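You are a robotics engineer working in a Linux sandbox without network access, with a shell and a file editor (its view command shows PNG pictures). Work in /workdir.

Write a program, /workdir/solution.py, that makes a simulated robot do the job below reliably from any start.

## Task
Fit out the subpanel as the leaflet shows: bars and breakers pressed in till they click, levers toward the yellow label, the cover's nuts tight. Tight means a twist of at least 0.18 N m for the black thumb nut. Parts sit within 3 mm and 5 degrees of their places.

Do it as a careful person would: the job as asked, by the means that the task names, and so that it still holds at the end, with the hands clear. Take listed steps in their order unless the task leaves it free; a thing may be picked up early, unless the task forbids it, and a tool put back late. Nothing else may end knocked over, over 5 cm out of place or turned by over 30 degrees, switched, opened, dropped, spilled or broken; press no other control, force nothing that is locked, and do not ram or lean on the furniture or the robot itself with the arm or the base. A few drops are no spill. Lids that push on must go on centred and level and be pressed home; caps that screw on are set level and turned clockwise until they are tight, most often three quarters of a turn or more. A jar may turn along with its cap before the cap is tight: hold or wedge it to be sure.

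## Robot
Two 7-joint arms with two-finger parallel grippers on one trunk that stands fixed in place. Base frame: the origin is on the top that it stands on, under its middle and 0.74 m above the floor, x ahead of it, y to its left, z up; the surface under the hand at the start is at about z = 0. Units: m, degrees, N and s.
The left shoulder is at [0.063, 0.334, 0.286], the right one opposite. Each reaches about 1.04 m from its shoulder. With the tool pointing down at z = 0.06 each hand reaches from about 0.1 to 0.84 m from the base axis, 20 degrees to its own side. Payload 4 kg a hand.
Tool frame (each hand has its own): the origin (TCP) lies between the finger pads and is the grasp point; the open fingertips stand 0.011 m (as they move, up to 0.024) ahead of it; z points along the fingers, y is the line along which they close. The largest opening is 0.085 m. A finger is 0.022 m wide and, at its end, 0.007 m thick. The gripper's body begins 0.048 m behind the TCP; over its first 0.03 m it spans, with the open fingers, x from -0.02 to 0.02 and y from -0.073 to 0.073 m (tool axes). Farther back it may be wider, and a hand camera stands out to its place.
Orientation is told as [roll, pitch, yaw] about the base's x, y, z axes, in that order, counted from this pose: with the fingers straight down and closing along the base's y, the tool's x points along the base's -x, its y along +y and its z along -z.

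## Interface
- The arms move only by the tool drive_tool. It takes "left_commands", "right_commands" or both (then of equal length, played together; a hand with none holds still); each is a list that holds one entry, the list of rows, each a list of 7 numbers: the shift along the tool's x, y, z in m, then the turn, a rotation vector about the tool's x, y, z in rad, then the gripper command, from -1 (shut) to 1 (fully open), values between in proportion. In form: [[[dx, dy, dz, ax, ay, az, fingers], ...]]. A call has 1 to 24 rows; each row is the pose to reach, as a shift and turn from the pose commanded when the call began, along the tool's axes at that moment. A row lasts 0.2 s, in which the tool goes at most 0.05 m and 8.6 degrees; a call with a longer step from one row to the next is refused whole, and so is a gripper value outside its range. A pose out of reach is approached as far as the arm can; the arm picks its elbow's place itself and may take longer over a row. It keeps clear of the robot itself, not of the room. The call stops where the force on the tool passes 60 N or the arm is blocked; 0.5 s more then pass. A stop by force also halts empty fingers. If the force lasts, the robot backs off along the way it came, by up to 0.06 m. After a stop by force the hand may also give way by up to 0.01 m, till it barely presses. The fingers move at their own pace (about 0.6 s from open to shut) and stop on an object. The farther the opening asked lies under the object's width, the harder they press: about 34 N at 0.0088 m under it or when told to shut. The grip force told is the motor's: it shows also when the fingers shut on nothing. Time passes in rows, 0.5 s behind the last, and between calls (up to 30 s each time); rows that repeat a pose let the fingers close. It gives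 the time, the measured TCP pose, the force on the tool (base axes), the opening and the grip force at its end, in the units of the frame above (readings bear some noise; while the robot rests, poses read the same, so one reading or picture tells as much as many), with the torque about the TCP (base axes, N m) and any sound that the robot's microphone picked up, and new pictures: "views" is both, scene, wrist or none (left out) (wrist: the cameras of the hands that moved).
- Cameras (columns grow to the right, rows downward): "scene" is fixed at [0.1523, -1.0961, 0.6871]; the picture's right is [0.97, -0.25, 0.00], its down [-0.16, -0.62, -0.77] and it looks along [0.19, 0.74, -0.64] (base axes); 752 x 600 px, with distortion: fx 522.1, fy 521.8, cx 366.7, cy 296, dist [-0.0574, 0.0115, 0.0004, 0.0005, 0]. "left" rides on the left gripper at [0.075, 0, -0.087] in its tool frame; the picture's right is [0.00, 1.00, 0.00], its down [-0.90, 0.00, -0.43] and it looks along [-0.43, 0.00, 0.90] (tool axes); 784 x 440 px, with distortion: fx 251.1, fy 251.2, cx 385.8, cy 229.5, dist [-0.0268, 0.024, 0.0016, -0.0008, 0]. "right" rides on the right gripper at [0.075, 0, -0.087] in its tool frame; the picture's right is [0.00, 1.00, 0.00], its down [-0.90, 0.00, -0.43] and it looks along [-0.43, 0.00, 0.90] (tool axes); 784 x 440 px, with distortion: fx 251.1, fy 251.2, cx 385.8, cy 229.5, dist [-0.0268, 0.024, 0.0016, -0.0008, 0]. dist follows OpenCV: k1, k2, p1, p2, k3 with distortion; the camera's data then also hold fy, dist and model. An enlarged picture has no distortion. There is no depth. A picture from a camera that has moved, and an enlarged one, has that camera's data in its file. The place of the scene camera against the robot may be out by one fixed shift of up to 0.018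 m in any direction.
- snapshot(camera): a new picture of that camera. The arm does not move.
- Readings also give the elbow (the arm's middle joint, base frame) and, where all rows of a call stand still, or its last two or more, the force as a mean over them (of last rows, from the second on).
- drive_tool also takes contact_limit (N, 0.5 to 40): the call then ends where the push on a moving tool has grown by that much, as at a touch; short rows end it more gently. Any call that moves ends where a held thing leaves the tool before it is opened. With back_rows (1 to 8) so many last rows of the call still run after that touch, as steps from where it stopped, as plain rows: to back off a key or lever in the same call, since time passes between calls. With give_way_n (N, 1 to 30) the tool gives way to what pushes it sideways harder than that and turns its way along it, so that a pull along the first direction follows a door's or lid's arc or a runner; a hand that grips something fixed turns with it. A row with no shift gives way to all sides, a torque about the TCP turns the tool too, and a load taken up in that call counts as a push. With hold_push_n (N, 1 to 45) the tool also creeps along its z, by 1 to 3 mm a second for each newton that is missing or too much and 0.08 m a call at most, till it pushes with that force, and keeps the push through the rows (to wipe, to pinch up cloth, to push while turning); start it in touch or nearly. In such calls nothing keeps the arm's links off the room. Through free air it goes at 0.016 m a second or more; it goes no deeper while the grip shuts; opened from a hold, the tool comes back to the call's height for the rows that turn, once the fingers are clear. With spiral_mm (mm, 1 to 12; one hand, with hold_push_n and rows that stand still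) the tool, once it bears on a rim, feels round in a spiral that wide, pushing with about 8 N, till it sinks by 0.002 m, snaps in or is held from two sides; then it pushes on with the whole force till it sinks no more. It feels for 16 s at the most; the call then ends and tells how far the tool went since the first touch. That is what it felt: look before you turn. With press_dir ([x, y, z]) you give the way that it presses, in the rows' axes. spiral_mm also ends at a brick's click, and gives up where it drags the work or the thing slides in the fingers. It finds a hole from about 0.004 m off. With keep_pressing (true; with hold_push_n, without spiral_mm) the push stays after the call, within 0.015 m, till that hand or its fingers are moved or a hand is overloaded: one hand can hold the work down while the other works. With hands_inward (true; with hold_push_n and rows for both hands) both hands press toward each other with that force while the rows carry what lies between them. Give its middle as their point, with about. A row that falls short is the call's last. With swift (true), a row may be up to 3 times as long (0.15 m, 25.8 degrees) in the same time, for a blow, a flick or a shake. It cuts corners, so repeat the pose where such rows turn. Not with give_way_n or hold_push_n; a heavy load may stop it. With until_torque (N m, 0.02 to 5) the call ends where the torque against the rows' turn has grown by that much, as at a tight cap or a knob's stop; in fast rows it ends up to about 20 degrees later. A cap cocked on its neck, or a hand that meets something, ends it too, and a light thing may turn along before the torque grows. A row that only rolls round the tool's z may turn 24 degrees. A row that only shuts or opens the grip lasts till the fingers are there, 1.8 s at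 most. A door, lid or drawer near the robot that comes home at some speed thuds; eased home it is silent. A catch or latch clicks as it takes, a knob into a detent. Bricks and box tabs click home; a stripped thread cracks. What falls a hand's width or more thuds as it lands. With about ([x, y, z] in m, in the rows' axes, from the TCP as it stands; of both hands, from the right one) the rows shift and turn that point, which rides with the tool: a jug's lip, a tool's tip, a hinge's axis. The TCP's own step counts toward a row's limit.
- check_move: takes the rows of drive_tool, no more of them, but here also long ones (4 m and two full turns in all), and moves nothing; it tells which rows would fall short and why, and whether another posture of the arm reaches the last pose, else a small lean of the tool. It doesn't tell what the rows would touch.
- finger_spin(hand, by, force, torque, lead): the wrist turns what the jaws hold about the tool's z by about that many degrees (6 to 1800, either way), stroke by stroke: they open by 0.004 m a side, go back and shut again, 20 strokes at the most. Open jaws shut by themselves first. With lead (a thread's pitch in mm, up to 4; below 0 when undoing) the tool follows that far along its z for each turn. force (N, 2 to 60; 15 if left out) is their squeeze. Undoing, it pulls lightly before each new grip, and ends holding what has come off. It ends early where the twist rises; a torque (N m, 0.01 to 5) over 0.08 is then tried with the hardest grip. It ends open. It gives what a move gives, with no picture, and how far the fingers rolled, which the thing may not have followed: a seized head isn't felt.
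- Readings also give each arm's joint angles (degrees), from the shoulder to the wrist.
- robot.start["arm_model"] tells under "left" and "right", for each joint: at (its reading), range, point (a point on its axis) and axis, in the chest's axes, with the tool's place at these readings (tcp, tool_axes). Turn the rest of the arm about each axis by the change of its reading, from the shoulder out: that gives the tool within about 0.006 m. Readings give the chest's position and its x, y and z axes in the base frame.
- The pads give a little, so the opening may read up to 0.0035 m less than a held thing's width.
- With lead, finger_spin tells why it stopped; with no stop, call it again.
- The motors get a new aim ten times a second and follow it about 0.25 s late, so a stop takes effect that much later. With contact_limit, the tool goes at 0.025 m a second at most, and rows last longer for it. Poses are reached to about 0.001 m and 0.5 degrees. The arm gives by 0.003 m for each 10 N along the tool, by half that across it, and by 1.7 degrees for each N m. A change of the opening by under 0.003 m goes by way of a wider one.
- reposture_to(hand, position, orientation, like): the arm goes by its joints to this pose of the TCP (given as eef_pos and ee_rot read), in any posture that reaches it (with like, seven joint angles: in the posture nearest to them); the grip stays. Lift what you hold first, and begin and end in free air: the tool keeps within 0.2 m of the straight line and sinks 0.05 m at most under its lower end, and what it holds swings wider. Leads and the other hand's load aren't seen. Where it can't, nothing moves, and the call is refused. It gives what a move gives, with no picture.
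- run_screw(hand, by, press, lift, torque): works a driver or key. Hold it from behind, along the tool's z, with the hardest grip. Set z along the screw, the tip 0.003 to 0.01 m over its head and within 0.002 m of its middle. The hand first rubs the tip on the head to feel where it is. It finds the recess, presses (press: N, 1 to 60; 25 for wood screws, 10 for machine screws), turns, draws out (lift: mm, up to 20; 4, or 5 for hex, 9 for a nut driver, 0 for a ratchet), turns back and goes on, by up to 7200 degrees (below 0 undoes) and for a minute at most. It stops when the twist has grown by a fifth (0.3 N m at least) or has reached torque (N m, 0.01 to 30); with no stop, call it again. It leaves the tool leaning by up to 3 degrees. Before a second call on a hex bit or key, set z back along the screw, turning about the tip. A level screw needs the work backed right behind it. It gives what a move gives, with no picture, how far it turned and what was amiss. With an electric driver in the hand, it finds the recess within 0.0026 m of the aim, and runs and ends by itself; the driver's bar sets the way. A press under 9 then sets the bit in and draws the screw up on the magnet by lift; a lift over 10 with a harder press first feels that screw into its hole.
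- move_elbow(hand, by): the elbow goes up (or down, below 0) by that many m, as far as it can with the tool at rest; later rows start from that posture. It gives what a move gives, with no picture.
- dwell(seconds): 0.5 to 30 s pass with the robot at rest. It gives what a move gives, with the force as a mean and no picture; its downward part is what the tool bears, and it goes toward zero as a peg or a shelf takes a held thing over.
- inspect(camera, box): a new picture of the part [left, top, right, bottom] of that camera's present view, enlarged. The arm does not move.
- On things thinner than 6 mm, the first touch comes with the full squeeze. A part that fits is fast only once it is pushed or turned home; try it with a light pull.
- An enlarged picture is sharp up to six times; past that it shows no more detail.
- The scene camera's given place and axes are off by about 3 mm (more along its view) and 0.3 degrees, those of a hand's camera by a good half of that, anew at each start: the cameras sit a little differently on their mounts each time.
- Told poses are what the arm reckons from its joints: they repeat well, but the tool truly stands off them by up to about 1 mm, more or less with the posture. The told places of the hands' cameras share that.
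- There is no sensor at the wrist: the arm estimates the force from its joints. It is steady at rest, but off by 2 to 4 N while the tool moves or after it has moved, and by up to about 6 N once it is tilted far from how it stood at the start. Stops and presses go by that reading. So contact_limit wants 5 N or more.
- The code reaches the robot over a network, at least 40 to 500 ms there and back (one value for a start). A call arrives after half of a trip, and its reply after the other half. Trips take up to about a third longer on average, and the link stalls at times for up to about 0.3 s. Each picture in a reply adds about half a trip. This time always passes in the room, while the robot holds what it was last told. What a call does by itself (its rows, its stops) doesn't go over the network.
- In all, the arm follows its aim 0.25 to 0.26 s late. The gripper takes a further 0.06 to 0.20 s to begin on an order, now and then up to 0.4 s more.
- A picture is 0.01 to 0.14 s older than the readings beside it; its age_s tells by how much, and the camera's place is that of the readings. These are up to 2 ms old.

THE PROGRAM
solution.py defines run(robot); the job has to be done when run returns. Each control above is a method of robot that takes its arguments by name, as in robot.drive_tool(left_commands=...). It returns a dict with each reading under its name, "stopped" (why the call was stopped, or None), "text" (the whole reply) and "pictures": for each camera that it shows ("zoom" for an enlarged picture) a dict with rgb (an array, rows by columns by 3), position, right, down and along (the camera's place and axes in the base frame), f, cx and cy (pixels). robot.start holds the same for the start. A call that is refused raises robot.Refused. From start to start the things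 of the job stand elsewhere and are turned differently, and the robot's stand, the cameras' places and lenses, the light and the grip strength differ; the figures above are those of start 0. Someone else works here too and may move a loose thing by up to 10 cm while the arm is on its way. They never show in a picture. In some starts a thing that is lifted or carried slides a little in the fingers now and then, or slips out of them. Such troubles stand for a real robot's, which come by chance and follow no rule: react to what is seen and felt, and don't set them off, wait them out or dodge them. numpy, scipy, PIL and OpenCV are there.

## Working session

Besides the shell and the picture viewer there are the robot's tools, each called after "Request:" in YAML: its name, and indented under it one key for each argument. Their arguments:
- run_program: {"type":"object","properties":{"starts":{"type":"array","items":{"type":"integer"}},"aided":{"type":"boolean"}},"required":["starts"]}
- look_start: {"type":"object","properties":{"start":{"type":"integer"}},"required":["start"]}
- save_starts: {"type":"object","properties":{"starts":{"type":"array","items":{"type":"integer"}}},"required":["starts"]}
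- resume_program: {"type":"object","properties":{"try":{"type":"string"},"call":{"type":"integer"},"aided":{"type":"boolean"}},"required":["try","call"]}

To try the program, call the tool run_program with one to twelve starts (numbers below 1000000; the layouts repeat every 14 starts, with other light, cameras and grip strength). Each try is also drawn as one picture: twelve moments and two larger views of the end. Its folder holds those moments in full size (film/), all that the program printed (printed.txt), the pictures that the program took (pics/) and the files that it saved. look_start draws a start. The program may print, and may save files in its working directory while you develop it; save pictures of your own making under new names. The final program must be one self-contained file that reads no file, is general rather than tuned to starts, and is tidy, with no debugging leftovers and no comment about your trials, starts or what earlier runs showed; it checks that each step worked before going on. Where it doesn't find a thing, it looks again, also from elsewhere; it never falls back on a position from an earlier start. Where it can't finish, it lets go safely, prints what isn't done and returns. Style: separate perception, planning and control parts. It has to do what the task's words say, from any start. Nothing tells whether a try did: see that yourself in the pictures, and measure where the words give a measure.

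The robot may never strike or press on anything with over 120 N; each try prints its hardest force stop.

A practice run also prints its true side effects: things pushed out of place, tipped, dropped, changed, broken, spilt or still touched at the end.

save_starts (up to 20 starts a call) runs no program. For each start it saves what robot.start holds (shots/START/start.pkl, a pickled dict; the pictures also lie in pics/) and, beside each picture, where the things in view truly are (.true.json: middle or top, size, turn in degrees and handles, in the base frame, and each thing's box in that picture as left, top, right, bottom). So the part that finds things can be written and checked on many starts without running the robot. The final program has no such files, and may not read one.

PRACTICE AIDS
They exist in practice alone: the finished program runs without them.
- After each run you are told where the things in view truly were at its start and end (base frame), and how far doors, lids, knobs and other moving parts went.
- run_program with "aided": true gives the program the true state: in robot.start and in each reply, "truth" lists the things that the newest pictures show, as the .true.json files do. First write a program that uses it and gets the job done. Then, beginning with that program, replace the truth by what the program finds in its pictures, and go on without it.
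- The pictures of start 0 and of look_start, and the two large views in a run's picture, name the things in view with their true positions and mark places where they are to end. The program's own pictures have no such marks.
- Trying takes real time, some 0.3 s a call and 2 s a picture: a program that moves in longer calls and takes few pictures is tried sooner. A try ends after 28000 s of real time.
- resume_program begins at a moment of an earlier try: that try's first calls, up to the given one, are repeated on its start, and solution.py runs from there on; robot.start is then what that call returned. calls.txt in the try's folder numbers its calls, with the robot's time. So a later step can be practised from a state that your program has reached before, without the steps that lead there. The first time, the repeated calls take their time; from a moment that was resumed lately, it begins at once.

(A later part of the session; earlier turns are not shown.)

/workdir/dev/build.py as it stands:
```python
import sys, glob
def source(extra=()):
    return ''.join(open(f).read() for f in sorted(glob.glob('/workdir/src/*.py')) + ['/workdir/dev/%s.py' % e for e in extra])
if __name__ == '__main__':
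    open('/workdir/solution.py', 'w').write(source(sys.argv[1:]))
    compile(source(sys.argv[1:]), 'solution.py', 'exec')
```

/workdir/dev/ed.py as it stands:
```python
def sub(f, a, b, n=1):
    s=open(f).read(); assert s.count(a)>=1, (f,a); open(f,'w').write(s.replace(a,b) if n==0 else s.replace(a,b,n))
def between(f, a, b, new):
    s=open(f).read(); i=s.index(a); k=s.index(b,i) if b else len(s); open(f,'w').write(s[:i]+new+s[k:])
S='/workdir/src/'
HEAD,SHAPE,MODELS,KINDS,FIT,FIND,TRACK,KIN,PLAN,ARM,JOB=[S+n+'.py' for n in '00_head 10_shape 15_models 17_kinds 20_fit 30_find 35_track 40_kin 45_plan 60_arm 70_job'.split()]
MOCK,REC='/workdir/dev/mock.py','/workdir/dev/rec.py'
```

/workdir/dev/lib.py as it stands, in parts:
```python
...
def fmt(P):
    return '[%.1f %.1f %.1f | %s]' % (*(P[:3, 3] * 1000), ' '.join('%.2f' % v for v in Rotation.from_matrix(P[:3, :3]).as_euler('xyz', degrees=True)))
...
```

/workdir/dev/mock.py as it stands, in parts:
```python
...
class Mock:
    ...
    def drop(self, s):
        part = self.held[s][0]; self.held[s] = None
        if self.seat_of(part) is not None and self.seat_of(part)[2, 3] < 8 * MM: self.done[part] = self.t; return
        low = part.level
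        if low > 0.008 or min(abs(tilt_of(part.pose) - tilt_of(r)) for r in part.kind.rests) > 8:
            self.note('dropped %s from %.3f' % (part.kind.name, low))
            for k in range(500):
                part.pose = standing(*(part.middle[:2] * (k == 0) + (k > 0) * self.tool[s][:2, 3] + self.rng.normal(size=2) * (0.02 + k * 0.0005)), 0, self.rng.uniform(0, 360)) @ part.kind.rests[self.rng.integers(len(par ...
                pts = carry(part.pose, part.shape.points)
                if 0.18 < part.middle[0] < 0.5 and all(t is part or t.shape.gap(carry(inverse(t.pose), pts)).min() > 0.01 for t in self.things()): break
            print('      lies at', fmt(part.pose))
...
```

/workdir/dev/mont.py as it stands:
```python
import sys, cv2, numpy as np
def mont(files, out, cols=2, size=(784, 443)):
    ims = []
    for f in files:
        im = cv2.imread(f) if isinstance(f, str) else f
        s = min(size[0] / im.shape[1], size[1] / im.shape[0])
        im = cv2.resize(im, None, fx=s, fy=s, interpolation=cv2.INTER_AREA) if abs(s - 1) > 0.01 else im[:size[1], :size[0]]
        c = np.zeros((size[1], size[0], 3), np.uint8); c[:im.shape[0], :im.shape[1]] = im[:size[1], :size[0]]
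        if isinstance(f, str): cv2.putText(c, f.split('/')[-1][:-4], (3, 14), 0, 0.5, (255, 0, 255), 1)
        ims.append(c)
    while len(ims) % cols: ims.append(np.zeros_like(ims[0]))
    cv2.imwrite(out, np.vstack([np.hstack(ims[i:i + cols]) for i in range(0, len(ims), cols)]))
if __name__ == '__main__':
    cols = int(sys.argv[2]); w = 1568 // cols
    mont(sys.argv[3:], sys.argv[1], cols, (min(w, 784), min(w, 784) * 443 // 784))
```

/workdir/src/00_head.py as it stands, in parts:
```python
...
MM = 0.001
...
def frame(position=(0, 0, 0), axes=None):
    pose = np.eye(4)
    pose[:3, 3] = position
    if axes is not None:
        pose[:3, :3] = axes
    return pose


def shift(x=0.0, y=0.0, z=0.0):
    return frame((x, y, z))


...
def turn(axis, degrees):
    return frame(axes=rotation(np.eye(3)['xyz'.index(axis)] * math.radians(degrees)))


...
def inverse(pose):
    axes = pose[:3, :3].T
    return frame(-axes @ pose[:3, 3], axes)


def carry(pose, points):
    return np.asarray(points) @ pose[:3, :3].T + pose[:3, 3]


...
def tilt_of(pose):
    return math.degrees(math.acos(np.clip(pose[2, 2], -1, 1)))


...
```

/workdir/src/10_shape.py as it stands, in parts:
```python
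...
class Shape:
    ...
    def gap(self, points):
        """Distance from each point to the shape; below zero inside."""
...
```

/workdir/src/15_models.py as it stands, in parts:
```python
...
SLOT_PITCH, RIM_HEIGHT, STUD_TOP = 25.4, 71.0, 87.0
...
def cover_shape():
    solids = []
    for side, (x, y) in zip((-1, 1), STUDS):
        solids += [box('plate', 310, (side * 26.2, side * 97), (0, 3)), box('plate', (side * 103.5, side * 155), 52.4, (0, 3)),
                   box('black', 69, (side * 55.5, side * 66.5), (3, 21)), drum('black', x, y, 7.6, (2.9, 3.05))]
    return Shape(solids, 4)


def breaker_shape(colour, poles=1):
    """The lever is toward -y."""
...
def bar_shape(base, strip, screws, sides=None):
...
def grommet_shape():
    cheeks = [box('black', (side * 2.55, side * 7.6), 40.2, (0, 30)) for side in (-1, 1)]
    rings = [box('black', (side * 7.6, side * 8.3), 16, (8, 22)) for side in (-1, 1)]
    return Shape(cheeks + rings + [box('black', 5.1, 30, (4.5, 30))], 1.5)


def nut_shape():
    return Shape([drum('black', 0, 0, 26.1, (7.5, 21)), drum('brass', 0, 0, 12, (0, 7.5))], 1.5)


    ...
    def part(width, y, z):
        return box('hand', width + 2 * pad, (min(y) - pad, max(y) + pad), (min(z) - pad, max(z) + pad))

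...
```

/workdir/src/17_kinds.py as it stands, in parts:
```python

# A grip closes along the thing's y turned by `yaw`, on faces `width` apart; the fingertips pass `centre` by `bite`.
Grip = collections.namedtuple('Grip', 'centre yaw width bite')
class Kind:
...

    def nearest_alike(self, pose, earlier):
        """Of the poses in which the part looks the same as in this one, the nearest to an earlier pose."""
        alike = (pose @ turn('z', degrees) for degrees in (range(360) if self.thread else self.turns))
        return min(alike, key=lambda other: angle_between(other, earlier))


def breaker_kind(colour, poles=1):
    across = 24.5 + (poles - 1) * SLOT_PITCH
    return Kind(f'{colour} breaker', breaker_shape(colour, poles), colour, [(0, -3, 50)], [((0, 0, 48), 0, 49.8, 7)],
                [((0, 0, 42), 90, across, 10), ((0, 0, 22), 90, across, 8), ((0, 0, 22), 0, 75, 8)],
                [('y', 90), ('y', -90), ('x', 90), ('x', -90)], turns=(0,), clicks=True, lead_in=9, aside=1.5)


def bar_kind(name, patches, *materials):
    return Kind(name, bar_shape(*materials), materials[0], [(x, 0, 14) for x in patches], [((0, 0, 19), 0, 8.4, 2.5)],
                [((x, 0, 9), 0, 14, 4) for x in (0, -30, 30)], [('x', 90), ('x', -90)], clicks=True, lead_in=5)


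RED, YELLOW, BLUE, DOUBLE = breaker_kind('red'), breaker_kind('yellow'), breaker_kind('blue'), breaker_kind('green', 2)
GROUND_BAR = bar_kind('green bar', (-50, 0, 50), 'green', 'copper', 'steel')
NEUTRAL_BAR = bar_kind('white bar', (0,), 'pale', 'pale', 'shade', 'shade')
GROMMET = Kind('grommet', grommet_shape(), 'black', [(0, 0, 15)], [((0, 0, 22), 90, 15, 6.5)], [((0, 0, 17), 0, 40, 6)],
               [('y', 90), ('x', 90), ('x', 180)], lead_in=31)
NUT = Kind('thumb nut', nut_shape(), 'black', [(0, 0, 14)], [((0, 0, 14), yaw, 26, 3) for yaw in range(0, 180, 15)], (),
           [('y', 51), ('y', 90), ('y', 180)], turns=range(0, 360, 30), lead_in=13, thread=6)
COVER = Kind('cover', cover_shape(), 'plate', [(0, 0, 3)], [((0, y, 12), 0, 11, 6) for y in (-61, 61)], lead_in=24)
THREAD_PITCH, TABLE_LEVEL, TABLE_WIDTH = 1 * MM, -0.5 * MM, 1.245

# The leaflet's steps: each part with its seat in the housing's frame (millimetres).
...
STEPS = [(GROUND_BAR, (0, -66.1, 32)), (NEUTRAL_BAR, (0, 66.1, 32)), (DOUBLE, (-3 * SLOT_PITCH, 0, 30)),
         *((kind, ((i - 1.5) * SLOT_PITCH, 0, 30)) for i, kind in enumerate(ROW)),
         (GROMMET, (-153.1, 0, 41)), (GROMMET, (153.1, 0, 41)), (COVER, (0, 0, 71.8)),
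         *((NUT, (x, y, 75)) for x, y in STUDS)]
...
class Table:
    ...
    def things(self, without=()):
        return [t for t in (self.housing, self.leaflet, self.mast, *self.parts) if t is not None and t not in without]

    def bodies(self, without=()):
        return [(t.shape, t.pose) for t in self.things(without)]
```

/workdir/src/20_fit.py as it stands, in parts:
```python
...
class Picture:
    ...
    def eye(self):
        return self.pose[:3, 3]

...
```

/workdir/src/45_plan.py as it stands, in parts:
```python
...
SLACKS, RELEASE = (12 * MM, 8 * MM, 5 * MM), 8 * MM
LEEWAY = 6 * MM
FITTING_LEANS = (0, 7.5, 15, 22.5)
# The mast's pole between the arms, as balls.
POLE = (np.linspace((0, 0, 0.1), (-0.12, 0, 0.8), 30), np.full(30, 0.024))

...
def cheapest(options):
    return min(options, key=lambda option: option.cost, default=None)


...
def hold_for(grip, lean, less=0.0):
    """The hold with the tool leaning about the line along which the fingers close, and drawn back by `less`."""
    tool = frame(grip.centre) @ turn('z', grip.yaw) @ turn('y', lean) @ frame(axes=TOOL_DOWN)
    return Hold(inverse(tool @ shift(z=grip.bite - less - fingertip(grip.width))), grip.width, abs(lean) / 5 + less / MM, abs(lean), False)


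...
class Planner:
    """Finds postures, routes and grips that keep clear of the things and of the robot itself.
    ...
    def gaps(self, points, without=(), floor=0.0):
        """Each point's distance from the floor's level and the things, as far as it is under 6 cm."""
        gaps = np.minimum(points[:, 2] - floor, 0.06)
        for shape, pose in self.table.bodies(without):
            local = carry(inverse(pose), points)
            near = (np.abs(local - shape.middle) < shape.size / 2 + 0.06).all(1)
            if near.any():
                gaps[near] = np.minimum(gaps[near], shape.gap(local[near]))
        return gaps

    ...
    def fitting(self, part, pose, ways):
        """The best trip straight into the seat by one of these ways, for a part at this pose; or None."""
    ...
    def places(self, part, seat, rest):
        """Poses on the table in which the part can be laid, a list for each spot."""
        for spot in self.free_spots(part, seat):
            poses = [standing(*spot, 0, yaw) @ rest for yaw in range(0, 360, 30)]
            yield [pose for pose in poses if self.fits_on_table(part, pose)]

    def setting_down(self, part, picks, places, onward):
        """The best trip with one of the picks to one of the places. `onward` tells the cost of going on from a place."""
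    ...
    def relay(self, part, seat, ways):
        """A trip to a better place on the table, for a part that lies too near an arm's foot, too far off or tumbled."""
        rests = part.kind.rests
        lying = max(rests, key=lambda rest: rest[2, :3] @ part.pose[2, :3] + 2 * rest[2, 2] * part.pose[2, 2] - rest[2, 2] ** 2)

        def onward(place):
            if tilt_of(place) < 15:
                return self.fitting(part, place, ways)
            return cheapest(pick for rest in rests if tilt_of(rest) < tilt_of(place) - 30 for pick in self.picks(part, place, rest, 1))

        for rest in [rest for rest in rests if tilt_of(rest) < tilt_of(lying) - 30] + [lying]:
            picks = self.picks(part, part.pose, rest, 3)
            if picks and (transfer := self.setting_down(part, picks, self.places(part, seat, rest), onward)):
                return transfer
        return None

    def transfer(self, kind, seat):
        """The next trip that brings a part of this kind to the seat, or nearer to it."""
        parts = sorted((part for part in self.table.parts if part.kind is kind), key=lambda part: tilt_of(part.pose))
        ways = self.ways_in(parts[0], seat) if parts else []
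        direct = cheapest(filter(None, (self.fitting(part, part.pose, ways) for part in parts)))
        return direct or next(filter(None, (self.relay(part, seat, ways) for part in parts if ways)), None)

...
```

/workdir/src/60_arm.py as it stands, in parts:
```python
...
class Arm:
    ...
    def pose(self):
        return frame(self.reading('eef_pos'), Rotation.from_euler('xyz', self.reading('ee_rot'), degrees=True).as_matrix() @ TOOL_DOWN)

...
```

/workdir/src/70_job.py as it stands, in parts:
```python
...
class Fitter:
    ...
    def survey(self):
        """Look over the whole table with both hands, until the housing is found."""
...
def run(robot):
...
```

```bash
cd /workdir/dev; python3 - <<E
from ed import *
between(KINDS,'# A grip closes along','    def nearest_alike','''# A grip closes along the thing's y, turned by \`facing\`, on faces \`width\` apart; the fingertips pass \`centre\` by \`bite\`.
Grip = collections.namedtuple('Grip', 'centre facing width bite')
ALONG_X, ALONG_Y, ALONG_Z = turn('z', 90), np.eye(4), turn('x', 90)


class Kind:
    """What is known of a sort of part beforehand. Lengths are given in millimetres.

    \`mark\` is the colour that gives it away and \`patches\` are where that shows. \`grips\` serve for fitting it and
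    \`spare_grips\` for moving it about. \`tumbles\` are the turns from upright in which it can lie, in groups: the later
    the group, the more trips it can take to right it. \`turns\` are those in which it fits its seat. It begins to engage
    \`lead_in\` over its seat, and is lowered that far \`aside\` of its neighbour.
    """

    def __init__(self, name, shape, mark, patches, grips, spare_grips=(), tumbles=(), turns=(0, 180), clicks=False,
                 lead_in=0, aside=0, thread=0):
        self.name, self.shape, self.mark, self.turns, self.clicks = name, shape, mark, turns, clicks
        self.patches, self.lead_in, self.aside, self.thread = np.array(patches) * MM, lead_in * MM, aside * MM, thread * MM
        self.grips, self.spare_grips = ([Grip(np.array(c) * MM, facing, w * MM, b * MM) for c, facing, w, b in group]
                                        for group in (grips, spare_grips))
        self.rest_groups = [[self.resting(turn(*tumble)) for tumble in group] for group in ([('x', 0)], *tumbles)]
        self.rests = sum(self.rest_groups, [])

    def resting(self, pose):
        middle = carry(pose, self.shape.middle)
        return shift(-middle[0], -middle[1], -carry(pose, self.shape.points)[:, 2].min()) @ pose

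    def rest_of(self, pose):
        """The rest that is most like the way a part so posed lies."""
        return max(self.rests, key=lambda rest: rest[2, :3] @ pose[2, :3] + 2 * rest[2, 2] * pose[2, 2] - rest[2, 2] ** 2)

    def better_rests(self, rest):
        return sum(itertools.takewhile(lambda group: not any(other is rest for other in group), self.rest_groups), [])

''')
between(KINDS,'def breaker_kind','THREAD_PITCH,','''def breaker_kind(colour, poles=1):
    across = 24.5 + (poles - 1) * SLOT_PITCH
    return Kind(f'{colour} breaker', breaker_shape(colour, poles), colour, [(0, -3, 50)], [((0, 0, 48), ALONG_Y, 49.8, 7)],
                [((0, 0, 42), ALONG_X, across, 10), ((0, 0, 22), ALONG_X, across, 8), ((0, 0, 22), ALONG_Y, 75, 8)],
                [[('y', 90), ('y', -90), ('x', 90), ('x', -90)]], turns=(0,), clicks=True, lead_in=9, aside=1.5)


def bar_kind(name, patches, *materials):
    return Kind(name, bar_shape(*materials), materials[0], [(x, 0, 14) for x in patches], [((0, 0, 19), ALONG_Y, 8.4, 2.5)],
                [*(((x, 0, 9), ALONG_Y, 14, 4) for x in (0, -30, 30)), *(((x, 0, 12), ALONG_Z, 24, 3) for x in (-30, 30))],
                [[('y', 90), ('y', -90)], [('x', 90), ('x', 180)]], clicks=True, lead_in=5)


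RED, YELLOW, BLUE, DOUBLE = breaker_kind('red'), breaker_kind('yellow'), breaker_kind('blue'), breaker_kind('green', 2)
GROUND_BAR = bar_kind('green bar', (-50, 0, 50), 'green', 'copper', 'steel')
NEUTRAL_BAR = bar_kind('white bar', (0,), 'pale', 'pale', 'shade', 'shade')
GROMMET = Kind('grommet', grommet_shape(), 'black', [(0, 0, 15)], [((0, 0, 22), ALONG_X, 15, 6.5)], [((0, 0, 17), ALONG_Y, 40, 6)],
               [[('y', 90), ('x', 90), ('x', -90)], [('x', 180)]], lead_in=31)
NUT = Kind('thumb nut', nut_shape(), 'black', [(0, 0, 14)], [((0, 0, 14), turn('z', yaw), 26, 3) for yaw in range(0, 180, 15)], (),
           [[('y', 51)], [('y', 90)], [('y', 180)]], turns=range(0, 360, 30), lead_in=13, thread=6)
COVER = Kind('cover', cover_shape(), 'plate', [(0, 0, 3)], [((0, y, 12), ALONG_Y, 11, 6) for y in (-61, 61)], lead_in=24)
''')
sub(PLAN,"frame(grip.centre) @ turn('z', grip.yaw) @ turn('y', lean)","frame(grip.centre) @ grip.facing @ turn('y', lean)")
between(PLAN,"        rests = part.kind.rests\n        lying","    def transfer(",'''        def onward(rest, place):
            if tilt_of(rest) == 0:
                return self.fitting(part, place, ways)
            return cheapest(pick for better in part.kind.better_rests(rest) for pick in self.picks(part, place, better, 1))

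        lying = part.kind.rest_of(part.pose)
        for rest in [*part.kind.better_rests(lying), lying]:
            picks = self.picks(part, part.pose, rest, 3)
            if picks and (transfer := self.setting_down(part, picks, self.places(part, seat, rest), functools.partial(onward, rest))):
                return transfer
        return None

''')
sub(MOCK,"part.kind.rests[self.rng.integers(len(part.kind.rests))]","(part.kind.rests[self.rng.integers(len(part.kind.rests))] if part.kind.lead_in != 5 * MM else part.kind.rests[self.rng.choice([0, 3, 3, 4])])")
E
cat > /tmp/dbg.py <<'E'
import sys; sys.path.insert(0,'/workdir/dev')
import mock
from mock import *
import lib, traceback
del STEPS[2:]
_tr = Planner.transfer
def tr(self, kind, seat):
    t0 = time.time(); t = _tr(self, kind, seat)
    print('  %4.0f' % m.t, kind.name, t and (t.arm.side, fmt(t.part.pose), 'seat' if t.place is None else 'relay ' + fmt(t.place), 'hold %.0f cost %.0f' % (t.hold.cost, t.cost)), '%.1fs' % (time.time() - t0), flush=True)
    return t
Planner.transfer = tr
for a in sys.argv[1:]:
    m = Mock(int(a) % 14, int(a), 0); 
    for p in m.parts:
        if p.kind in (GROUND_BAR, NEUTRAL_BAR): p.pose = p.pose @ p.kind.rests[3 if int(a) < 14 else 4]
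    run(m); print('==', a, m.issues)
E
(OMP_NUM_THREADS=1 python3 -W ignore /tmp/dbg.py 0 2 17 > /tmp/ma.txt 2>&1 &) ; OMP_NUM_THREADS=1 timeout 570 python3 -W ignore /tmp/dbg.py 7 11 15 > /tmp/mb.txt 2>&1; sleep 20; cat /tmp/ma.txt /tmp/mb.txt | cut -c1-200
```

```text
    44 green bar ('left', '[322.3 25.6 10.4 | 90.00 0.00 1.03]', 'relay [494.0 -164.9 55.0 | -60.00 90.00 0.00]', 'hold 33 cost 137') 7.1s
    66 green bar ('left', '[322.3 25.6 10.4 | 90.00 0.00 1.03]', 'relay [302.0 -85.5 55.0 | -90.00 90.00 0.00]', 'hold 33 cost 125') 3.2s
   112 green bar ('left', '[302.0 -85.5 55.0 | -90.00 90.00 0.00]', 'relay [302.0 -73.5 0.0 | 0.00 0.00 30.00]', 'hold 14 cost 57') 1.1s
   161 green bar ('left', '[302.0 -73.5 0.0 | 0.00 0.00 30.00]', 'seat', 'hold 0 cost 8') 0.1s
   200 white bar ('right', '[369.7 -657.6 8.7 | 90.00 0.00 4.07]', 'relay [503.0 -200.9 55.0 | -60.00 90.00 0.00]', 'hold 33 cost 133') 3.4s
   228 white bar ('right', '[369.7 -657.6 8.7 | 90.00 0.00 4.07]', 'relay [519.4 -196.5 55.0 | -150.00 90.00 0.00]', 'hold 33 cost 124') 5.0s
   275 white bar ('right', '[519.4 -196.5 55.0 | -150.00 90.00 0.00]', 'relay [518.0 -244.5 0.0 | 0.00 0.00 120.00]', 'hold 15 cost 56') 2.2s
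   322 white bar ('right', '[518.0 -244.5 0.0 | 0.00 0.00 120.00]', 'seat', 'hold 0 cost 4') 0.1s
The subpanel is fitted out.
== 0 []
    42 green bar ('left', '[305.5 492.5 10.0 | 90.00 0.00 -89.94]', 'relay [348.4 -10.5 55.0 | -150.00 90.00 0.00]', 'hold 33 cost 138') 3.4s
    66 green bar ('left', '[305.5 492.5 10.0 | 90.00 0.00 -89.94]', 'relay [353.0 364.5 55.0 | -0.00 90.00 0.00]', 'hold 33 cost 123') 4.2s
   !! t=85 hand on grommet (limit 7)
green bar: the fingers met something
    87 green bar ('left', '[309.0 489.7 10.6 | 90.00 0.00 -90.00]', 'relay [251.0 491.9 55.0 | 60.00 90.00 0.00]', 'hold 33 cost 126') 4.0s
green bar: the fingers met something
   111 green bar ('left', '[309.0 489.7 10.8 | 90.00 -0.00 -90.00]', 'relay [251.0 491.9 55.0 | 60.00 90.00 0.00]', 'hold 33 cost 125') 3.2s
   152 green bar ('left', '[251.0 491.9 55.0 | 60.00 90.00 0.00]', 'relay [284.0 436.5 0.0 | 0.00 0.00 -90.00]', 'hold 14 cost 59') 0.8s
   195 green bar ('left', '[284.0 436.5 0.0 | 0.00 0.00 -90.00]', 'seat', 'hold 0 cost 10') 0.1s
   232 white bar ('right', '[443.8 -0.6 8.9 | 90.00 0.00 -20.78]', 'relay [344.0 5.9 55.0 | 120.00 90.00 0.00]', 'hold 33 cost 136') 3.4s
   264 white bar ('right', '[443.8 -0.6 8.9 | 90.00 0.00 -20.78]', 'relay [338.0 7.5 55.0 | 90.00 90.00 0.00]', 'hold 33 cost 123') 3.0s
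   311 white bar ('right', '[338.0 7.5 55.0 | 90.00 90.00 0.00]', 'relay [338.0 -4.5 0.0 | 0.00 0.00 -30.00]', 'hold 14 cost 52') 1.2s
white bar: it lies otherwise than it seemed
   317 white bar ('right', '[340.7 30.6 26.0 | -180.00 -0.01 86.75]', 'relay [332.0 5.9 55.0 | 60.00 90.00 0.00]', 'hold 28 cost 99') 2.6s
white bar: it lies otherwise than it seemed
   319 white bar None 1.4s
white bar: none is in sight and within reach
   332 white bar ('right', '[341.1 5.4 57.3 | 154.25 -89.97 -66.72]', 'relay [338.0 -4.5 0.0 | 0.00 0.00 0.00]', 'hold 14 cost 52') 1.2s
white bar: it lies otherwise than it seemed
   339 white bar ('right', '[342.6 40.2 26.0 | -180.00 0.00 -94.60]', 'relay [332.0 5.9 55.0 | 120.00 -90.00 0.00]', 'hold 28 cost 99') 4.1s
white bar: it lies otherwise than it seemed
   342 white bar ('right', '[329.9 28.9 8.9 | -90.00 -0.00 -88.46]', 'relay [327.6 -10.5 55.0 | -150.00 -90.00 0.00]', 'hold 14 cost 81') 3.9s
white bar: the fingers did not close on it as they should
   373 white bar ('left', '[341.4 -15.0 56.9 | 2.14 89.99 91.90]', 'relay [338.0 -4.5 0.0 | 0.00 0.00 30.00]', 'hold 14 cost 54') 2.4s
   426 white bar ('left', '[338.0 -4.5 0.0 | 0.00 0.00 30.00]', 'seat', 'hold 0 cost 6') 0.1s
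The subpanel is fitted out.
== 2 ['hand on grommet (limit 7)']
    41 green bar ('left', '[207.0 704.2 23.9 | 180.00 0.01 143.19]', 'relay [500.0 457.5 55.0 | 90.00 90.00 0.00]', 'hold 28 cost 121') 6.8s
    66 green bar ('left', '[207.0 704.2 23.9 | 180.00 0.01 143.19]', 'relay [251.0 590.9 55.0 | 60.00 90.00 0.00]', 'hold 28 cost 102') 1.1s
   !! t=83 hand on blue breaker (limit 7)
green bar: the fingers met something
    86 green bar ('left', '[206.1 703.8 23.5 | 179.99 0.05 143.06]', 'relay [255.6 640.5 55.0 | 30.00 90.00 0.00]', 'hold 28 cost 98') 1.5s
   125 green bar ('left', '[255.6 640.5 55.0 | 30.00 90.00 0.00]', 'relay [266.0 634.5 0.0 | 0.00 0.00 -60.00]', 'hold 14 cost 59') 0.8s
   171 green bar ('left', '[266.0 634.5 0.0 | 0.00 0.00 -60.00]', 'seat', 'hold 0 cost 15') 0.1s
   210 white bar ('left', '[190.8 -12.6 23.3 | -180.00 0.00 160.06]', 'relay [327.6 -19.5 55.0 | -30.00 90.00 0.00]', 'hold 28 cost 102') 5.3s
    42 green bar ('left', '[338.0 474.4 9.5 | 90.01 0.00 -8.09]', 'relay [363.6 313.5 55.0 | -150.00 -90.00 0.00]', 'hold 33 cost 148') 3.3s
    67 green bar ('left', '[338.0 474.4 9.5 | 90.01 0.00 -8.09]', 'relay [354.6 331.5 55.0 | -150.00 -90.00 0.00]', 'hold 33 cost 122') 1.8s
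   !! t=78 hand on blue breaker (limit 8)
green bar: the hand met something on its way down
    81 green bar ('left', '[336.1 473.0 10.4 | 90.01 0.00 -7.98]', 'relay [309.6 358.5 55.0 | -150.00 -90.00 0.00]', 'hold 33 cost 122') 1.6s
   !! t=94 hand on blue breaker (limit 7)
green bar: the fingers met something
    96 green bar ('left', '[336.3 472.9 10.6 | 89.99 0.03 -8.00]', 'relay [354.6 331.5 55.0 | -150.00 -90.00 0.00]', 'hold 33 cost 144') 1.6s
green bar: the hand met something on its way down
   107 green bar ('left', '[336.3 472.9 10.7 | 90.00 0.03 -8.02]', 'relay [309.6 358.5 55.0 | -150.00 -90.00 0.00]', 'hold 33 cost 147') 1.6s
green bar: the fingers met something
   123 green bar ('left', '[336.3 472.9 10.6 | 89.99 0.05 -8.00]', 'relay [354.6 331.5 55.0 | -150.00 -90.00 0.00]', 'hold 33 cost 169') 1.6s
green bar: the hand met something on its way down
   134 green bar ('left', '[336.3 472.9 10.6 | 89.99 0.04 -8.03]', 'relay [309.6 358.5 55.0 | -150.00 -90.00 0.00]', 'hold 33 cost 172') 1.6s
green bar: the fingers met something
   150 green bar ('left', '[336.3 472.9 10.6 | 89.98 0.06 -8.00]', 'relay [354.6 331.5 55.0 | -150.00 -90.00 0.00]', 'hold 33 cost 194') 1.7s
green bar: the hand met something on its way down
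   161 green bar ('left', '[336.2 472.9 10.5 | 89.98 0.06 -8.00]', 'relay [309.6 358.5 55.0 | -150.00 -90.00 0.00]', 'hold 33 cost 197') 1.6s
green bar: the fingers met something
   177 green bar ('left', '[336.3 472.9 10.6 | 89.97 0.06 -8.00]', 'relay [354.6 331.5 55.0 | -150.00 -90.00 0.00]', 'hold 33 cost 219') 1.6s
green bar: the hand met something on its way down
   188 green bar ('left', '[336.2 472.9 10.6 | 89.97 0.07 -8.01]', 'relay [309.6 358.5 55.0 | -150.00 -90.00 0.00]', 'hold 33 cost 222') 1.6s
green bar: the fingers met something
Stopped, as the green bar could not be fitted. Not done: green bar, white bar.
== 7 ['hand on blue breaker (limit 8)', 'hand on blue breaker (limit 7)']
    42 green bar ('left', '[337.5 504.9 10.2 | 90.00 -0.00 173.96]', 'relay [438.4 343.5 55.0 | 150.00 90.00 0.00]', 'hold 33 cost 141') 4.8s
    66 green bar ('left', '[337.5 504.9 10.2 | 90.00 -0.00 173.96]', 'relay [372.6 352.5 55.0 | 30.00 90.00 0.00]', 'hold 33 cost 121') 2.2s
   !! t=81 hand on blue breaker (limit 7)
green bar: the fingers met something
    83 green bar ('left', '[336.3 500.1 10.6 | 90.00 -0.02 173.97]', 'relay [372.6 352.5 55.0 | 30.00 90.00 0.00]', 'hold 33 cost 120') 1.9s
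   125 green bar ('left', '[372.6 352.5 55.0 | 30.00 90.00 0.00]', 'relay [329.0 -22.5 0.0 | 0.00 0.00 180.00]', 'hold 14 cost 54') 1.2s
   173 green bar ('left', '[329.0 -22.5 0.0 | 0.00 0.00 180.00]', 'seat', 'hold 0 cost 4') 0.1s
   208 white bar ('left', '[208.8 -78.7 7.6 | 90.00 0.01 163.68]', 'relay [254.0 -3.1 55.0 | 120.00 90.00 0.00]', 'hold 33 cost 127') 3.9s
   252 white bar ('left', '[254.0 -3.1 55.0 | 120.00 90.00 0.00]', 'relay [302.0 -22.5 0.0 | 0.00 0.00 180.00]', 'hold 15 cost 54') 1.3s
   294 white bar ('left', '[302.0 -22.5 0.0 | 0.00 0.00 180.00]', 'seat', 'hold 0 cost 11') 0.1s
The subpanel is fitted out.
== 11 ['hand on blue breaker (limit 7)']
    44 green bar ('right', '[195.4 582.3 25.4 | -180.00 -0.00 113.15]', 'relay [305.0 381.1 55.0 | -60.00 90.00 0.00]', 'hold 28 cost 118') 2.3s
    59 green bar ('right', '[195.4 582.3 25.4 | -180.00 -0.00 113.15]', 'relay [305.0 381.1 55.0 | -60.00 90.00 0.00]', 'hold 26 cost 110') 1.5s
   100 green bar ('left', '[305.0 381.1 55.0 | -60.00 90.00 0.00]', 'relay [356.0 -67.5 0.0 | 0.00 0.00 0.00]', 'hold 14 cost 61') 1.1s
   130 green bar ('left', '[305.0 381.1 55.0 | -60.00 90.00 0.00]', 'relay [356.0 -67.5 0.0 | 0.00 0.00 0.00]', 'hold 14 cost 48') 1.0s
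   175 green bar ('left', '[356.0 -67.5 0.0 | 0.00 0.00 0.00]', 'seat', 'hold 0 cost 6') 0.1s
   212 white bar ('left', '[362.9 -258.9 7.7 | 0.01 -0.02 -8.16]', 'seat', 'hold 0 cost 9') 0.1s
white bar: the fingers did not close on it as they should
   235 white bar ('left', '[361.1 -259.3 3.3 | 0.00 -0.00 -7.99]', 'seat', 'hold 0 cost 6') 0.1s
white bar: the fingers did not close on it as they should
   257 white bar ('left', '[361.1 -259.3 3.2 | 0.00 -0.00 -8.01]', 'seat', 'hold 0 cost 15') 0.1s
white bar: the fingers did not close on it as they should
   286 white bar ('left', '[368.9 -260.3 3.6 | -0.00 0.00 -8.03]', 'seat', 'hold 0 cost 14') 0.1s
white bar: the fingers did not close on it as they should
   315 white bar ('left', '[361.1 -259.3 3.3 | 0.00 -0.00 -8.00]', 'seat', 'hold 0 cost 15') 0.1s
white bar: the fingers did not close on it as they should
   345 white bar ('left', '[368.8 -260.3 3.6 | 0.00 -0.00 172.00]', 'seat', 'hold 0 cost 14') 0.1s
white bar: the fingers did not close on it as they should
   374 white bar ('left', '[361.0 -259.3 3.2 | 0.00 -0.00 -8.00]', 'seat', 'hold 0 cost 15') 0.1s
white bar: the fingers did not close on it as they should
   403 white bar ('left', '[368.8 -260.3 3.6 | -0.00 0.00 -8.06]', 'seat', 'hold 0 cost 14') 0.1s
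white bar: the fingers did not close on it as they should
   432 white bar ('left', '[361.1 -259.3 3.3 | 0.00 -0.00 -7.98]', 'seat', 'hold 0 cost 15') 0.1s
white bar: the fingers did not close on it as they should
   461 white bar ('left', '[368.7 -260.3 3.6 | -0.00 0.00 -8.07]', 'seat', 'hold 0 cost 14') 0.1s
white bar: the fingers did not close on it as they should
Stopped, as the white bar could not be fitted. Not done: white bar.
== 15 []
```

```bash
cd /workdir/dev; python3 - <<E
from ed import *
sub(KINDS,"[('x', 90), ('x', 180)]], clicks","[('x', 90)]], clicks")
sub(MOCK,"self.rng.choice([0, 3, 3, 4])","self.rng.choice([0, 3, 3])")
sub(PLAN,'''        for shape, pose in self.table.bodies(without):
            local = carry(inverse(pose), points)
            near = (np.abs(local - shape.middle) < shape.size / 2 + 0.06).all(1)
            if near.any():
                gaps[near] = np.minimum(gaps[near], shape.gap(local[near]))
''','''        for thing in self.table.things(without):
            local = carry(inverse(thing.pose), points)
            near = (np.abs(local - thing.shape.middle) < thing.shape.size / 2 + 0.06).all(1)
            if near.any():
                gaps[near] = np.minimum(gaps[near], thing.shape.gap(local[near]) - (LOOSE_DOUBT if thing.kind else 0))
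''')
sub(PLAN,"LEEWAY = 6 * MM\n","LEEWAY = 6 * MM\n# How far a loose part may stand from where it was seen in the survey.\nLOOSE_DOUBT = 3 * MM\n")
E
(OMP_NUM_THREADS=1 python3 -W ignore /tmp/dbg.py 0 2 3 > /tmp/ma.txt 2>&1 &) ; OMP_NUM_THREADS=1 timeout 570 python3 -W ignore /tmp/dbg.py 7 11 1 > /tmp/mb.txt 2>&1; sleep 20; cat /tmp/ma.txt /tmp/mb.txt | cut -c1-200
```

```text
    44 green bar ('left', '[322.3 25.6 10.4 | 90.00 0.00 1.03]', 'relay [494.0 -164.9 55.0 | -60.00 90.00 0.00]', 'hold 33 cost 137') 10.7s
    66 green bar ('left', '[322.3 25.6 10.4 | 90.00 0.00 1.03]', 'relay [302.0 -85.5 55.0 | -90.00 90.00 0.00]', 'hold 33 cost 125') 3.2s
   112 green bar ('left', '[302.0 -85.5 55.0 | -90.00 90.00 0.00]', 'relay [302.0 -73.5 0.0 | 0.00 0.00 30.00]', 'hold 14 cost 57') 2.3s
   161 green bar ('left', '[302.0 -73.5 0.0 | 0.00 0.00 30.00]', 'seat', 'hold 0 cost 8') 0.2s
   200 white bar ('right', '[369.7 -657.6 8.7 | 90.00 0.00 4.07]', 'relay [503.0 -200.9 55.0 | -60.00 90.00 0.00]', 'hold 33 cost 133') 5.5s
   228 white bar ('right', '[369.7 -657.6 8.7 | 90.00 0.00 4.07]', 'relay [519.4 -196.5 55.0 | -150.00 90.00 0.00]', 'hold 33 cost 124') 7.6s
   275 white bar ('right', '[519.4 -196.5 55.0 | -150.00 90.00 0.00]', 'relay [518.0 -244.5 0.0 | 0.00 0.00 120.00]', 'hold 15 cost 56') 2.1s
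   322 white bar ('right', '[518.0 -244.5 0.0 | 0.00 0.00 120.00]', 'seat', 'hold 0 cost 4') 0.1s
The subpanel is fitted out.
== 0 []
    42 green bar ('left', '[305.5 492.5 10.0 | 90.00 0.00 -89.94]', 'relay [348.4 -10.5 55.0 | -150.00 90.00 0.00]', 'hold 33 cost 138') 3.7s
    66 green bar ('left', '[305.5 492.5 10.0 | 90.00 0.00 -89.94]', 'relay [353.0 364.5 55.0 | -0.00 90.00 0.00]', 'hold 33 cost 123') 4.1s
   !! t=85 hand on grommet (limit 7)
green bar: the fingers met something
    87 green bar ('left', '[309.0 489.7 10.6 | 90.00 0.00 -90.00]', 'relay [251.0 491.9 55.0 | 60.00 90.00 0.00]', 'hold 33 cost 126') 4.1s
green bar: the fingers met something
   111 green bar ('left', '[309.0 489.7 10.8 | 90.00 -0.00 -90.00]', 'relay [251.0 491.9 55.0 | 60.00 90.00 0.00]', 'hold 33 cost 125') 3.2s
   152 green bar ('left', '[251.0 491.9 55.0 | 60.00 90.00 0.00]', 'relay [284.0 436.5 0.0 | 0.00 0.00 -90.00]', 'hold 14 cost 59') 0.8s
   195 green bar ('left', '[284.0 436.5 0.0 | 0.00 0.00 -90.00]', 'seat', 'hold 0 cost 10') 0.1s
   232 white bar ('right', '[443.8 -0.6 8.9 | 90.00 0.00 -20.78]', 'relay [344.0 5.9 55.0 | 120.00 90.00 0.00]', 'hold 33 cost 136') 3.3s
   264 white bar ('right', '[443.8 -0.6 8.9 | 90.00 0.00 -20.78]', 'relay [338.0 7.5 55.0 | 90.00 90.00 0.00]', 'hold 33 cost 123') 2.8s
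   311 white bar ('right', '[338.0 7.5 55.0 | 90.00 90.00 0.00]', 'relay [338.0 -4.5 0.0 | 0.00 0.00 -30.00]', 'hold 14 cost 52') 1.1s
white bar: something is in the way where it should be laid down
white bar: something is in the way where it should be laid down
white bar: something is in the way where it should be laid down
white bar: something is in the way where it should be laid down
   !! t=411 hand on red breaker (limit 7)
white bar: something is in the way where it should be laid down
white bar: something is in the way where it should be laid down
white bar: something is in the way where it should be laid down
white bar: something is in the way where it should be laid down
white bar: something is in the way where it should be laid down
Stopped, as the white bar could not be fitted. Not done: white bar.
== 2 ['hand on grommet (limit 7)', 'hand on red breaker (limit 7)']
    41 green bar ('left', '[195.6 690.6 9.2 | 90.00 -0.00 143.00]', 'relay [438.4 448.5 55.0 | 150.00 90.00 0.00]', 'hold 33 cost 142') 2.8s
    66 green bar ('left', '[195.6 690.6 9.2 | 90.00 -0.00 143.00]', 'relay [237.6 562.5 55.0 | -30.00 90.00 0.00]', 'hold 33 cost 121') 1.4s
   !! t=81 hand on blue breaker (limit None)
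   !! t=85 hand on blue breaker (limit 7)
green bar: the fingers met something
    87 green bar ('left', '[198.9 694.1 6.7 | 90.00 0.00 143.09]', 'relay [246.6 616.5 55.0 | -30.00 90.00 0.00]', 'hold 33 cost 121') 1.3s
   127 green bar ('left', '[246.6 616.5 55.0 | -30.00 90.00 0.00]', 'relay [257.0 622.5 0.0 | 0.00 0.00 -60.00]', 'hold 14 cost 64') 0.7s
   176 green bar ('left', '[257.0 622.5 0.0 | 0.00 0.00 -60.00]', 'seat', 'hold 0 cost 15') 0.0s
   215 white bar ('left', '[181.6 -20.2 8.0 | 90.00 0.01 159.73]', 'relay [158.0 58.5 55.0 | 90.00 90.00 0.00]', 'hold 33 cost 124') 2.3s
   260 white bar ('left', '[158.0 58.5 55.0 | 90.00 90.00 0.00]', 'relay [185.0 -7.5 0.0 | 0.00 0.00 180.00]', 'hold 14 cost 53') 1.0s
   309 white bar ('left', '[185.0 -7.5 0.0 | 0.00 0.00 180.00]', 'seat', 'hold 0 cost 6') 0.1s
The subpanel is fitted out.
== 3 ['hand on blue breaker (limit None)', 'hand on blue breaker (limit 7)']

   317 white bar ('left', '[195.0 -26.9 57.0 | 0.17 89.99 67.37]', 'relay [338.0 -13.5 0.0 | 0.00 0.00 30.00]', 'hold 16 cost 53') 1.9s
white bar: it is not where it was
   352 white bar ('left', '[190.8 -8.5 24.2 | 180.00 -0.01 160.26]', 'relay [183.6 -10.5 55.0 | -30.00 90.00 0.00]', 'hold 26 cost 104') 9.9s
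white bar: it lies otherwise than it seemed
   356 white bar ('left', '[175.3 -19.1 9.1 | 90.00 -0.00 160.07]', 'relay [158.0 88.5 55.0 | 90.00 90.00 0.00]', 'hold 33 cost 124') 5.9s
white bar: it is not where it was
   369 white bar ('left', '[175.6 -19.5 8.9 | 90.00 0.00 160.09]', 'relay [158.0 88.5 55.0 | 90.00 90.00 0.00]', 'hold 33 cost 124') 4.5s
white bar: it is not where it was
   372 white bar ('left', '[183.1 -22.1 8.9 | 90.00 0.00 160.12]', 'relay [173.0 50.9 55.0 | 120.00 90.00 0.00]', 'hold 33 cost 123') 5.1s
white bar: it is not where it was
Stopped, as the white bar could not be fitted. Not done: white bar.
== 17 ['hand on blue breaker (limit 7)']
    42 green bar ('left', '[338.0 474.4 9.5 | 90.01 0.00 -8.09]', 'relay [363.6 313.5 55.0 | -150.00 -90.00 0.00]', 'hold 33 cost 148') 5.1s
    67 green bar ('left', '[338.0 474.4 9.5 | 90.01 0.00 -8.09]', 'relay [354.6 331.5 55.0 | -150.00 -90.00 0.00]', 'hold 33 cost 122') 3.7s
   !! t=78 hand on blue breaker (limit 8)
green bar: the hand met something on its way down
    81 green bar ('left', '[336.1 473.0 10.4 | 90.01 0.00 -7.98]', 'relay [309.6 358.5 55.0 | -150.00 -90.00 0.00]', 'hold 33 cost 122') 3.4s
   !! t=94 hand on blue breaker (limit 7)
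green bar: the fingers met something
    96 green bar ('left', '[336.3 472.9 10.6 | 89.99 0.03 -8.00]', 'relay [354.6 331.5 55.0 | -150.00 -90.00 0.00]', 'hold 33 cost 144') 2.3s
green bar: the hand met something on its way down
   107 green bar ('left', '[336.3 472.9 10.7 | 90.00 0.03 -8.02]', 'relay [309.6 358.5 55.0 | -150.00 -90.00 0.00]', 'hold 33 cost 147') 2.4s
green bar: the fingers met something
   123 green bar ('left', '[336.3 472.9 10.6 | 89.99 0.05 -8.00]', 'relay [354.6 331.5 55.0 | -150.00 -90.00 0.00]', 'hold 33 cost 169') 3.4s
green bar: the hand met something on its way down
   134 green bar ('left', '[336.3 472.9 10.6 | 89.99 0.04 -8.03]', 'relay [309.6 358.5 55.0 | -150.00 -90.00 0.00]', 'hold 33 cost 172') 2.7s
green bar: the fingers met something
   150 green bar ('left', '[336.3 472.9 10.6 | 89.98 0.06 -8.00]', 'relay [354.6 331.5 55.0 | -150.00 -90.00 0.00]', 'hold 33 cost 194') 2.1s
green bar: the hand met something on its way down
   161 green bar ('left', '[336.2 472.9 10.5 | 89.98 0.06 -8.00]', 'relay [309.6 358.5 55.0 | -150.00 -90.00 0.00]', 'hold 33 cost 197') 3.3s
green bar: the fingers met something
   177 green bar ('left', '[336.3 472.9 10.6 | 89.97 0.06 -8.00]', 'relay [354.6 331.5 55.0 | -150.00 -90.00 0.00]', 'hold 33 cost 219') 2.3s
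green bar: the hand met something on its way down
   188 green bar ('left', '[336.2 472.9 10.6 | 89.97 0.07 -8.01]', 'relay [309.6 358.5 55.0 | -150.00 -90.00 0.00]', 'hold 33 cost 222') 2.7s
green bar: the fingers met something
Stopped, as the green bar could not be fitted. Not done: green bar, white bar.
== 7 ['hand on blue breaker (limit 8)', 'hand on blue breaker (limit 7)']
    42 green bar ('left', '[337.5 504.9 10.2 | 90.00 -0.00 173.96]', 'relay [438.4 343.5 55.0 | 150.00 90.00 0.00]', 'hold 33 cost 141') 4.9s
    66 green bar ('left', '[337.5 504.9 10.2 | 90.00 -0.00 173.96]', 'relay [372.6 352.5 55.0 | 30.00 90.00 0.00]', 'hold 33 cost 121') 2.2s
   !! t=81 hand on blue breaker (limit 7)
green bar: the fingers met something
    83 green bar ('left', '[336.3 500.1 10.6 | 90.00 -0.02 173.97]', 'relay [372.6 352.5 55.0 | 30.00 90.00 0.00]', 'hold 33 cost 120') 2.0s
   125 green bar ('left', '[372.6 352.5 55.0 | 30.00 90.00 0.00]', 'relay [329.0 -22.5 0.0 | 0.00 0.00 180.00]', 'hold 14 cost 54') 1.3s
   173 green bar ('left', '[329.0 -22.5 0.0 | 0.00 0.00 180.00]', 'seat', 'hold 0 cost 4') 0.1s
   208 white bar ('left', '[208.8 -78.7 7.6 | 90.00 0.01 163.68]', 'relay [254.0 -3.1 55.0 | 120.00 90.00 0.00]', 'hold 33 cost 127') 3.8s
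   252 white bar ('left', '[254.0 -3.1 55.0 | 120.00 90.00 0.00]', 'relay [302.0 -22.5 0.0 | 0.00 0.00 180.00]', 'hold 15 cost 54') 1.3s
   294 white bar ('left', '[302.0 -22.5 0.0 | 0.00 0.00 180.00]', 'seat', 'hold 0 cost 11') 0.1s
The subpanel is fitted out.
== 11 ['hand on blue breaker (limit 7)']
    44 green bar ('left', '[203.1 591.3 7.5 | 90.00 0.00 -66.92]', 'relay [384.4 400.5 55.0 | 150.00 90.00 0.00]', 'hold 33 cost 143') 2.5s
    70 green bar ('left', '[203.1 591.3 7.5 | 90.00 0.00 -66.92]', 'relay [320.0 -76.5 55.0 | -90.00 90.00 0.00]', 'hold 33 cost 126') 3.3s
   121 green bar ('left', '[320.0 -76.5 55.0 | -90.00 90.00 0.00]', 'relay [383.0 -73.5 0.0 | 0.00 0.00 30.00]', 'hold 14 cost 53') 1.8s
   170 green bar ('left', '[383.0 -73.5 0.0 | 0.00 0.00 30.00]', 'seat', 'hold 0 cost 6') 0.1s
   207 white bar ('left', '[366.3 -249.3 9.9 | 90.00 -0.00 -7.91]', 'relay [392.0 -85.5 55.0 | -90.00 90.00 0.00]', 'hold 33 cost 121') 6.1s
white bar: it is not where it was
   215 white bar ('left', '[367.1 -248.2 9.1 | 90.00 -0.00 -7.85]', 'relay [392.0 -85.5 55.0 | -90.00 90.00 0.00]', 'hold 33 cost 121') 3.8s
white bar: it is not where it was
   218 white bar ('left', '[367.4 -248.3 9.6 | 90.00 -0.00 -8.13]', 'relay [392.0 -85.5 55.0 | -90.00 90.00 0.00]', 'hold 33 cost 120') 3.9s
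white bar: it is not where it was
   221 white bar ('left', '[367.1 -248.3 9.3 | 90.00 -0.00 -7.74]', 'relay [392.0 -85.5 55.0 | -90.00 90.00 0.00]', 'hold 33 cost 121') 3.5s
white bar: it is not where it was
   224 white bar ('left', '[367.5 -248.4 9.6 | 90.00 -0.00 -8.07]', 'relay [392.0 -85.5 55.0 | -90.00 90.00 0.00]', 'hold 33 cost 120') 3.2s
white bar: it is not where it was
   227 white bar ('left', '[367.2 -248.3 9.3 | 90.00 -0.00 -7.68]', 'relay [392.0 -85.5 55.0 | -90.00 90.00 0.00]', 'hold 33 cost 121') 3.4s
white bar: it is not where it was
   230 white bar ('left', '[367.0 -248.3 9.3 | 90.00 -0.00 -8.09]', 'relay [392.0 -85.5 55.0 | -90.00 90.00 0.00]', 'hold 33 cost 121') 3.6s
white bar: it is not where it was
   233 white bar ('left', '[367.3 -248.3 9.6 | 90.00 -0.00 -7.80]', 'relay [392.0 -85.5 55.0 | -90.00 90.00 0.00]', 'hold 33 cost 120') 3.7s
white bar: it is not where it was
   236 white bar ('left', '[367.1 -248.3 9.3 | 90.00 -0.00 -8.06]', 'relay [392.0 -85.5 55.0 | -90.00 90.00 0.00]', 'hold 33 cost 121') 3.6s
white bar: it is not where it was
   240 white bar ('left', '[367.3 -248.3 9.6 | 90.00 -0.00 -7.67]', 'relay [392.0 -85.5 55.0 | -90.00 90.00 0.00]', 'hold 33 cost 120') 3.8s
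white bar: it is not where it was
Stopped, as the white bar could not be fitted. Not done: white bar.
== 1 []
```

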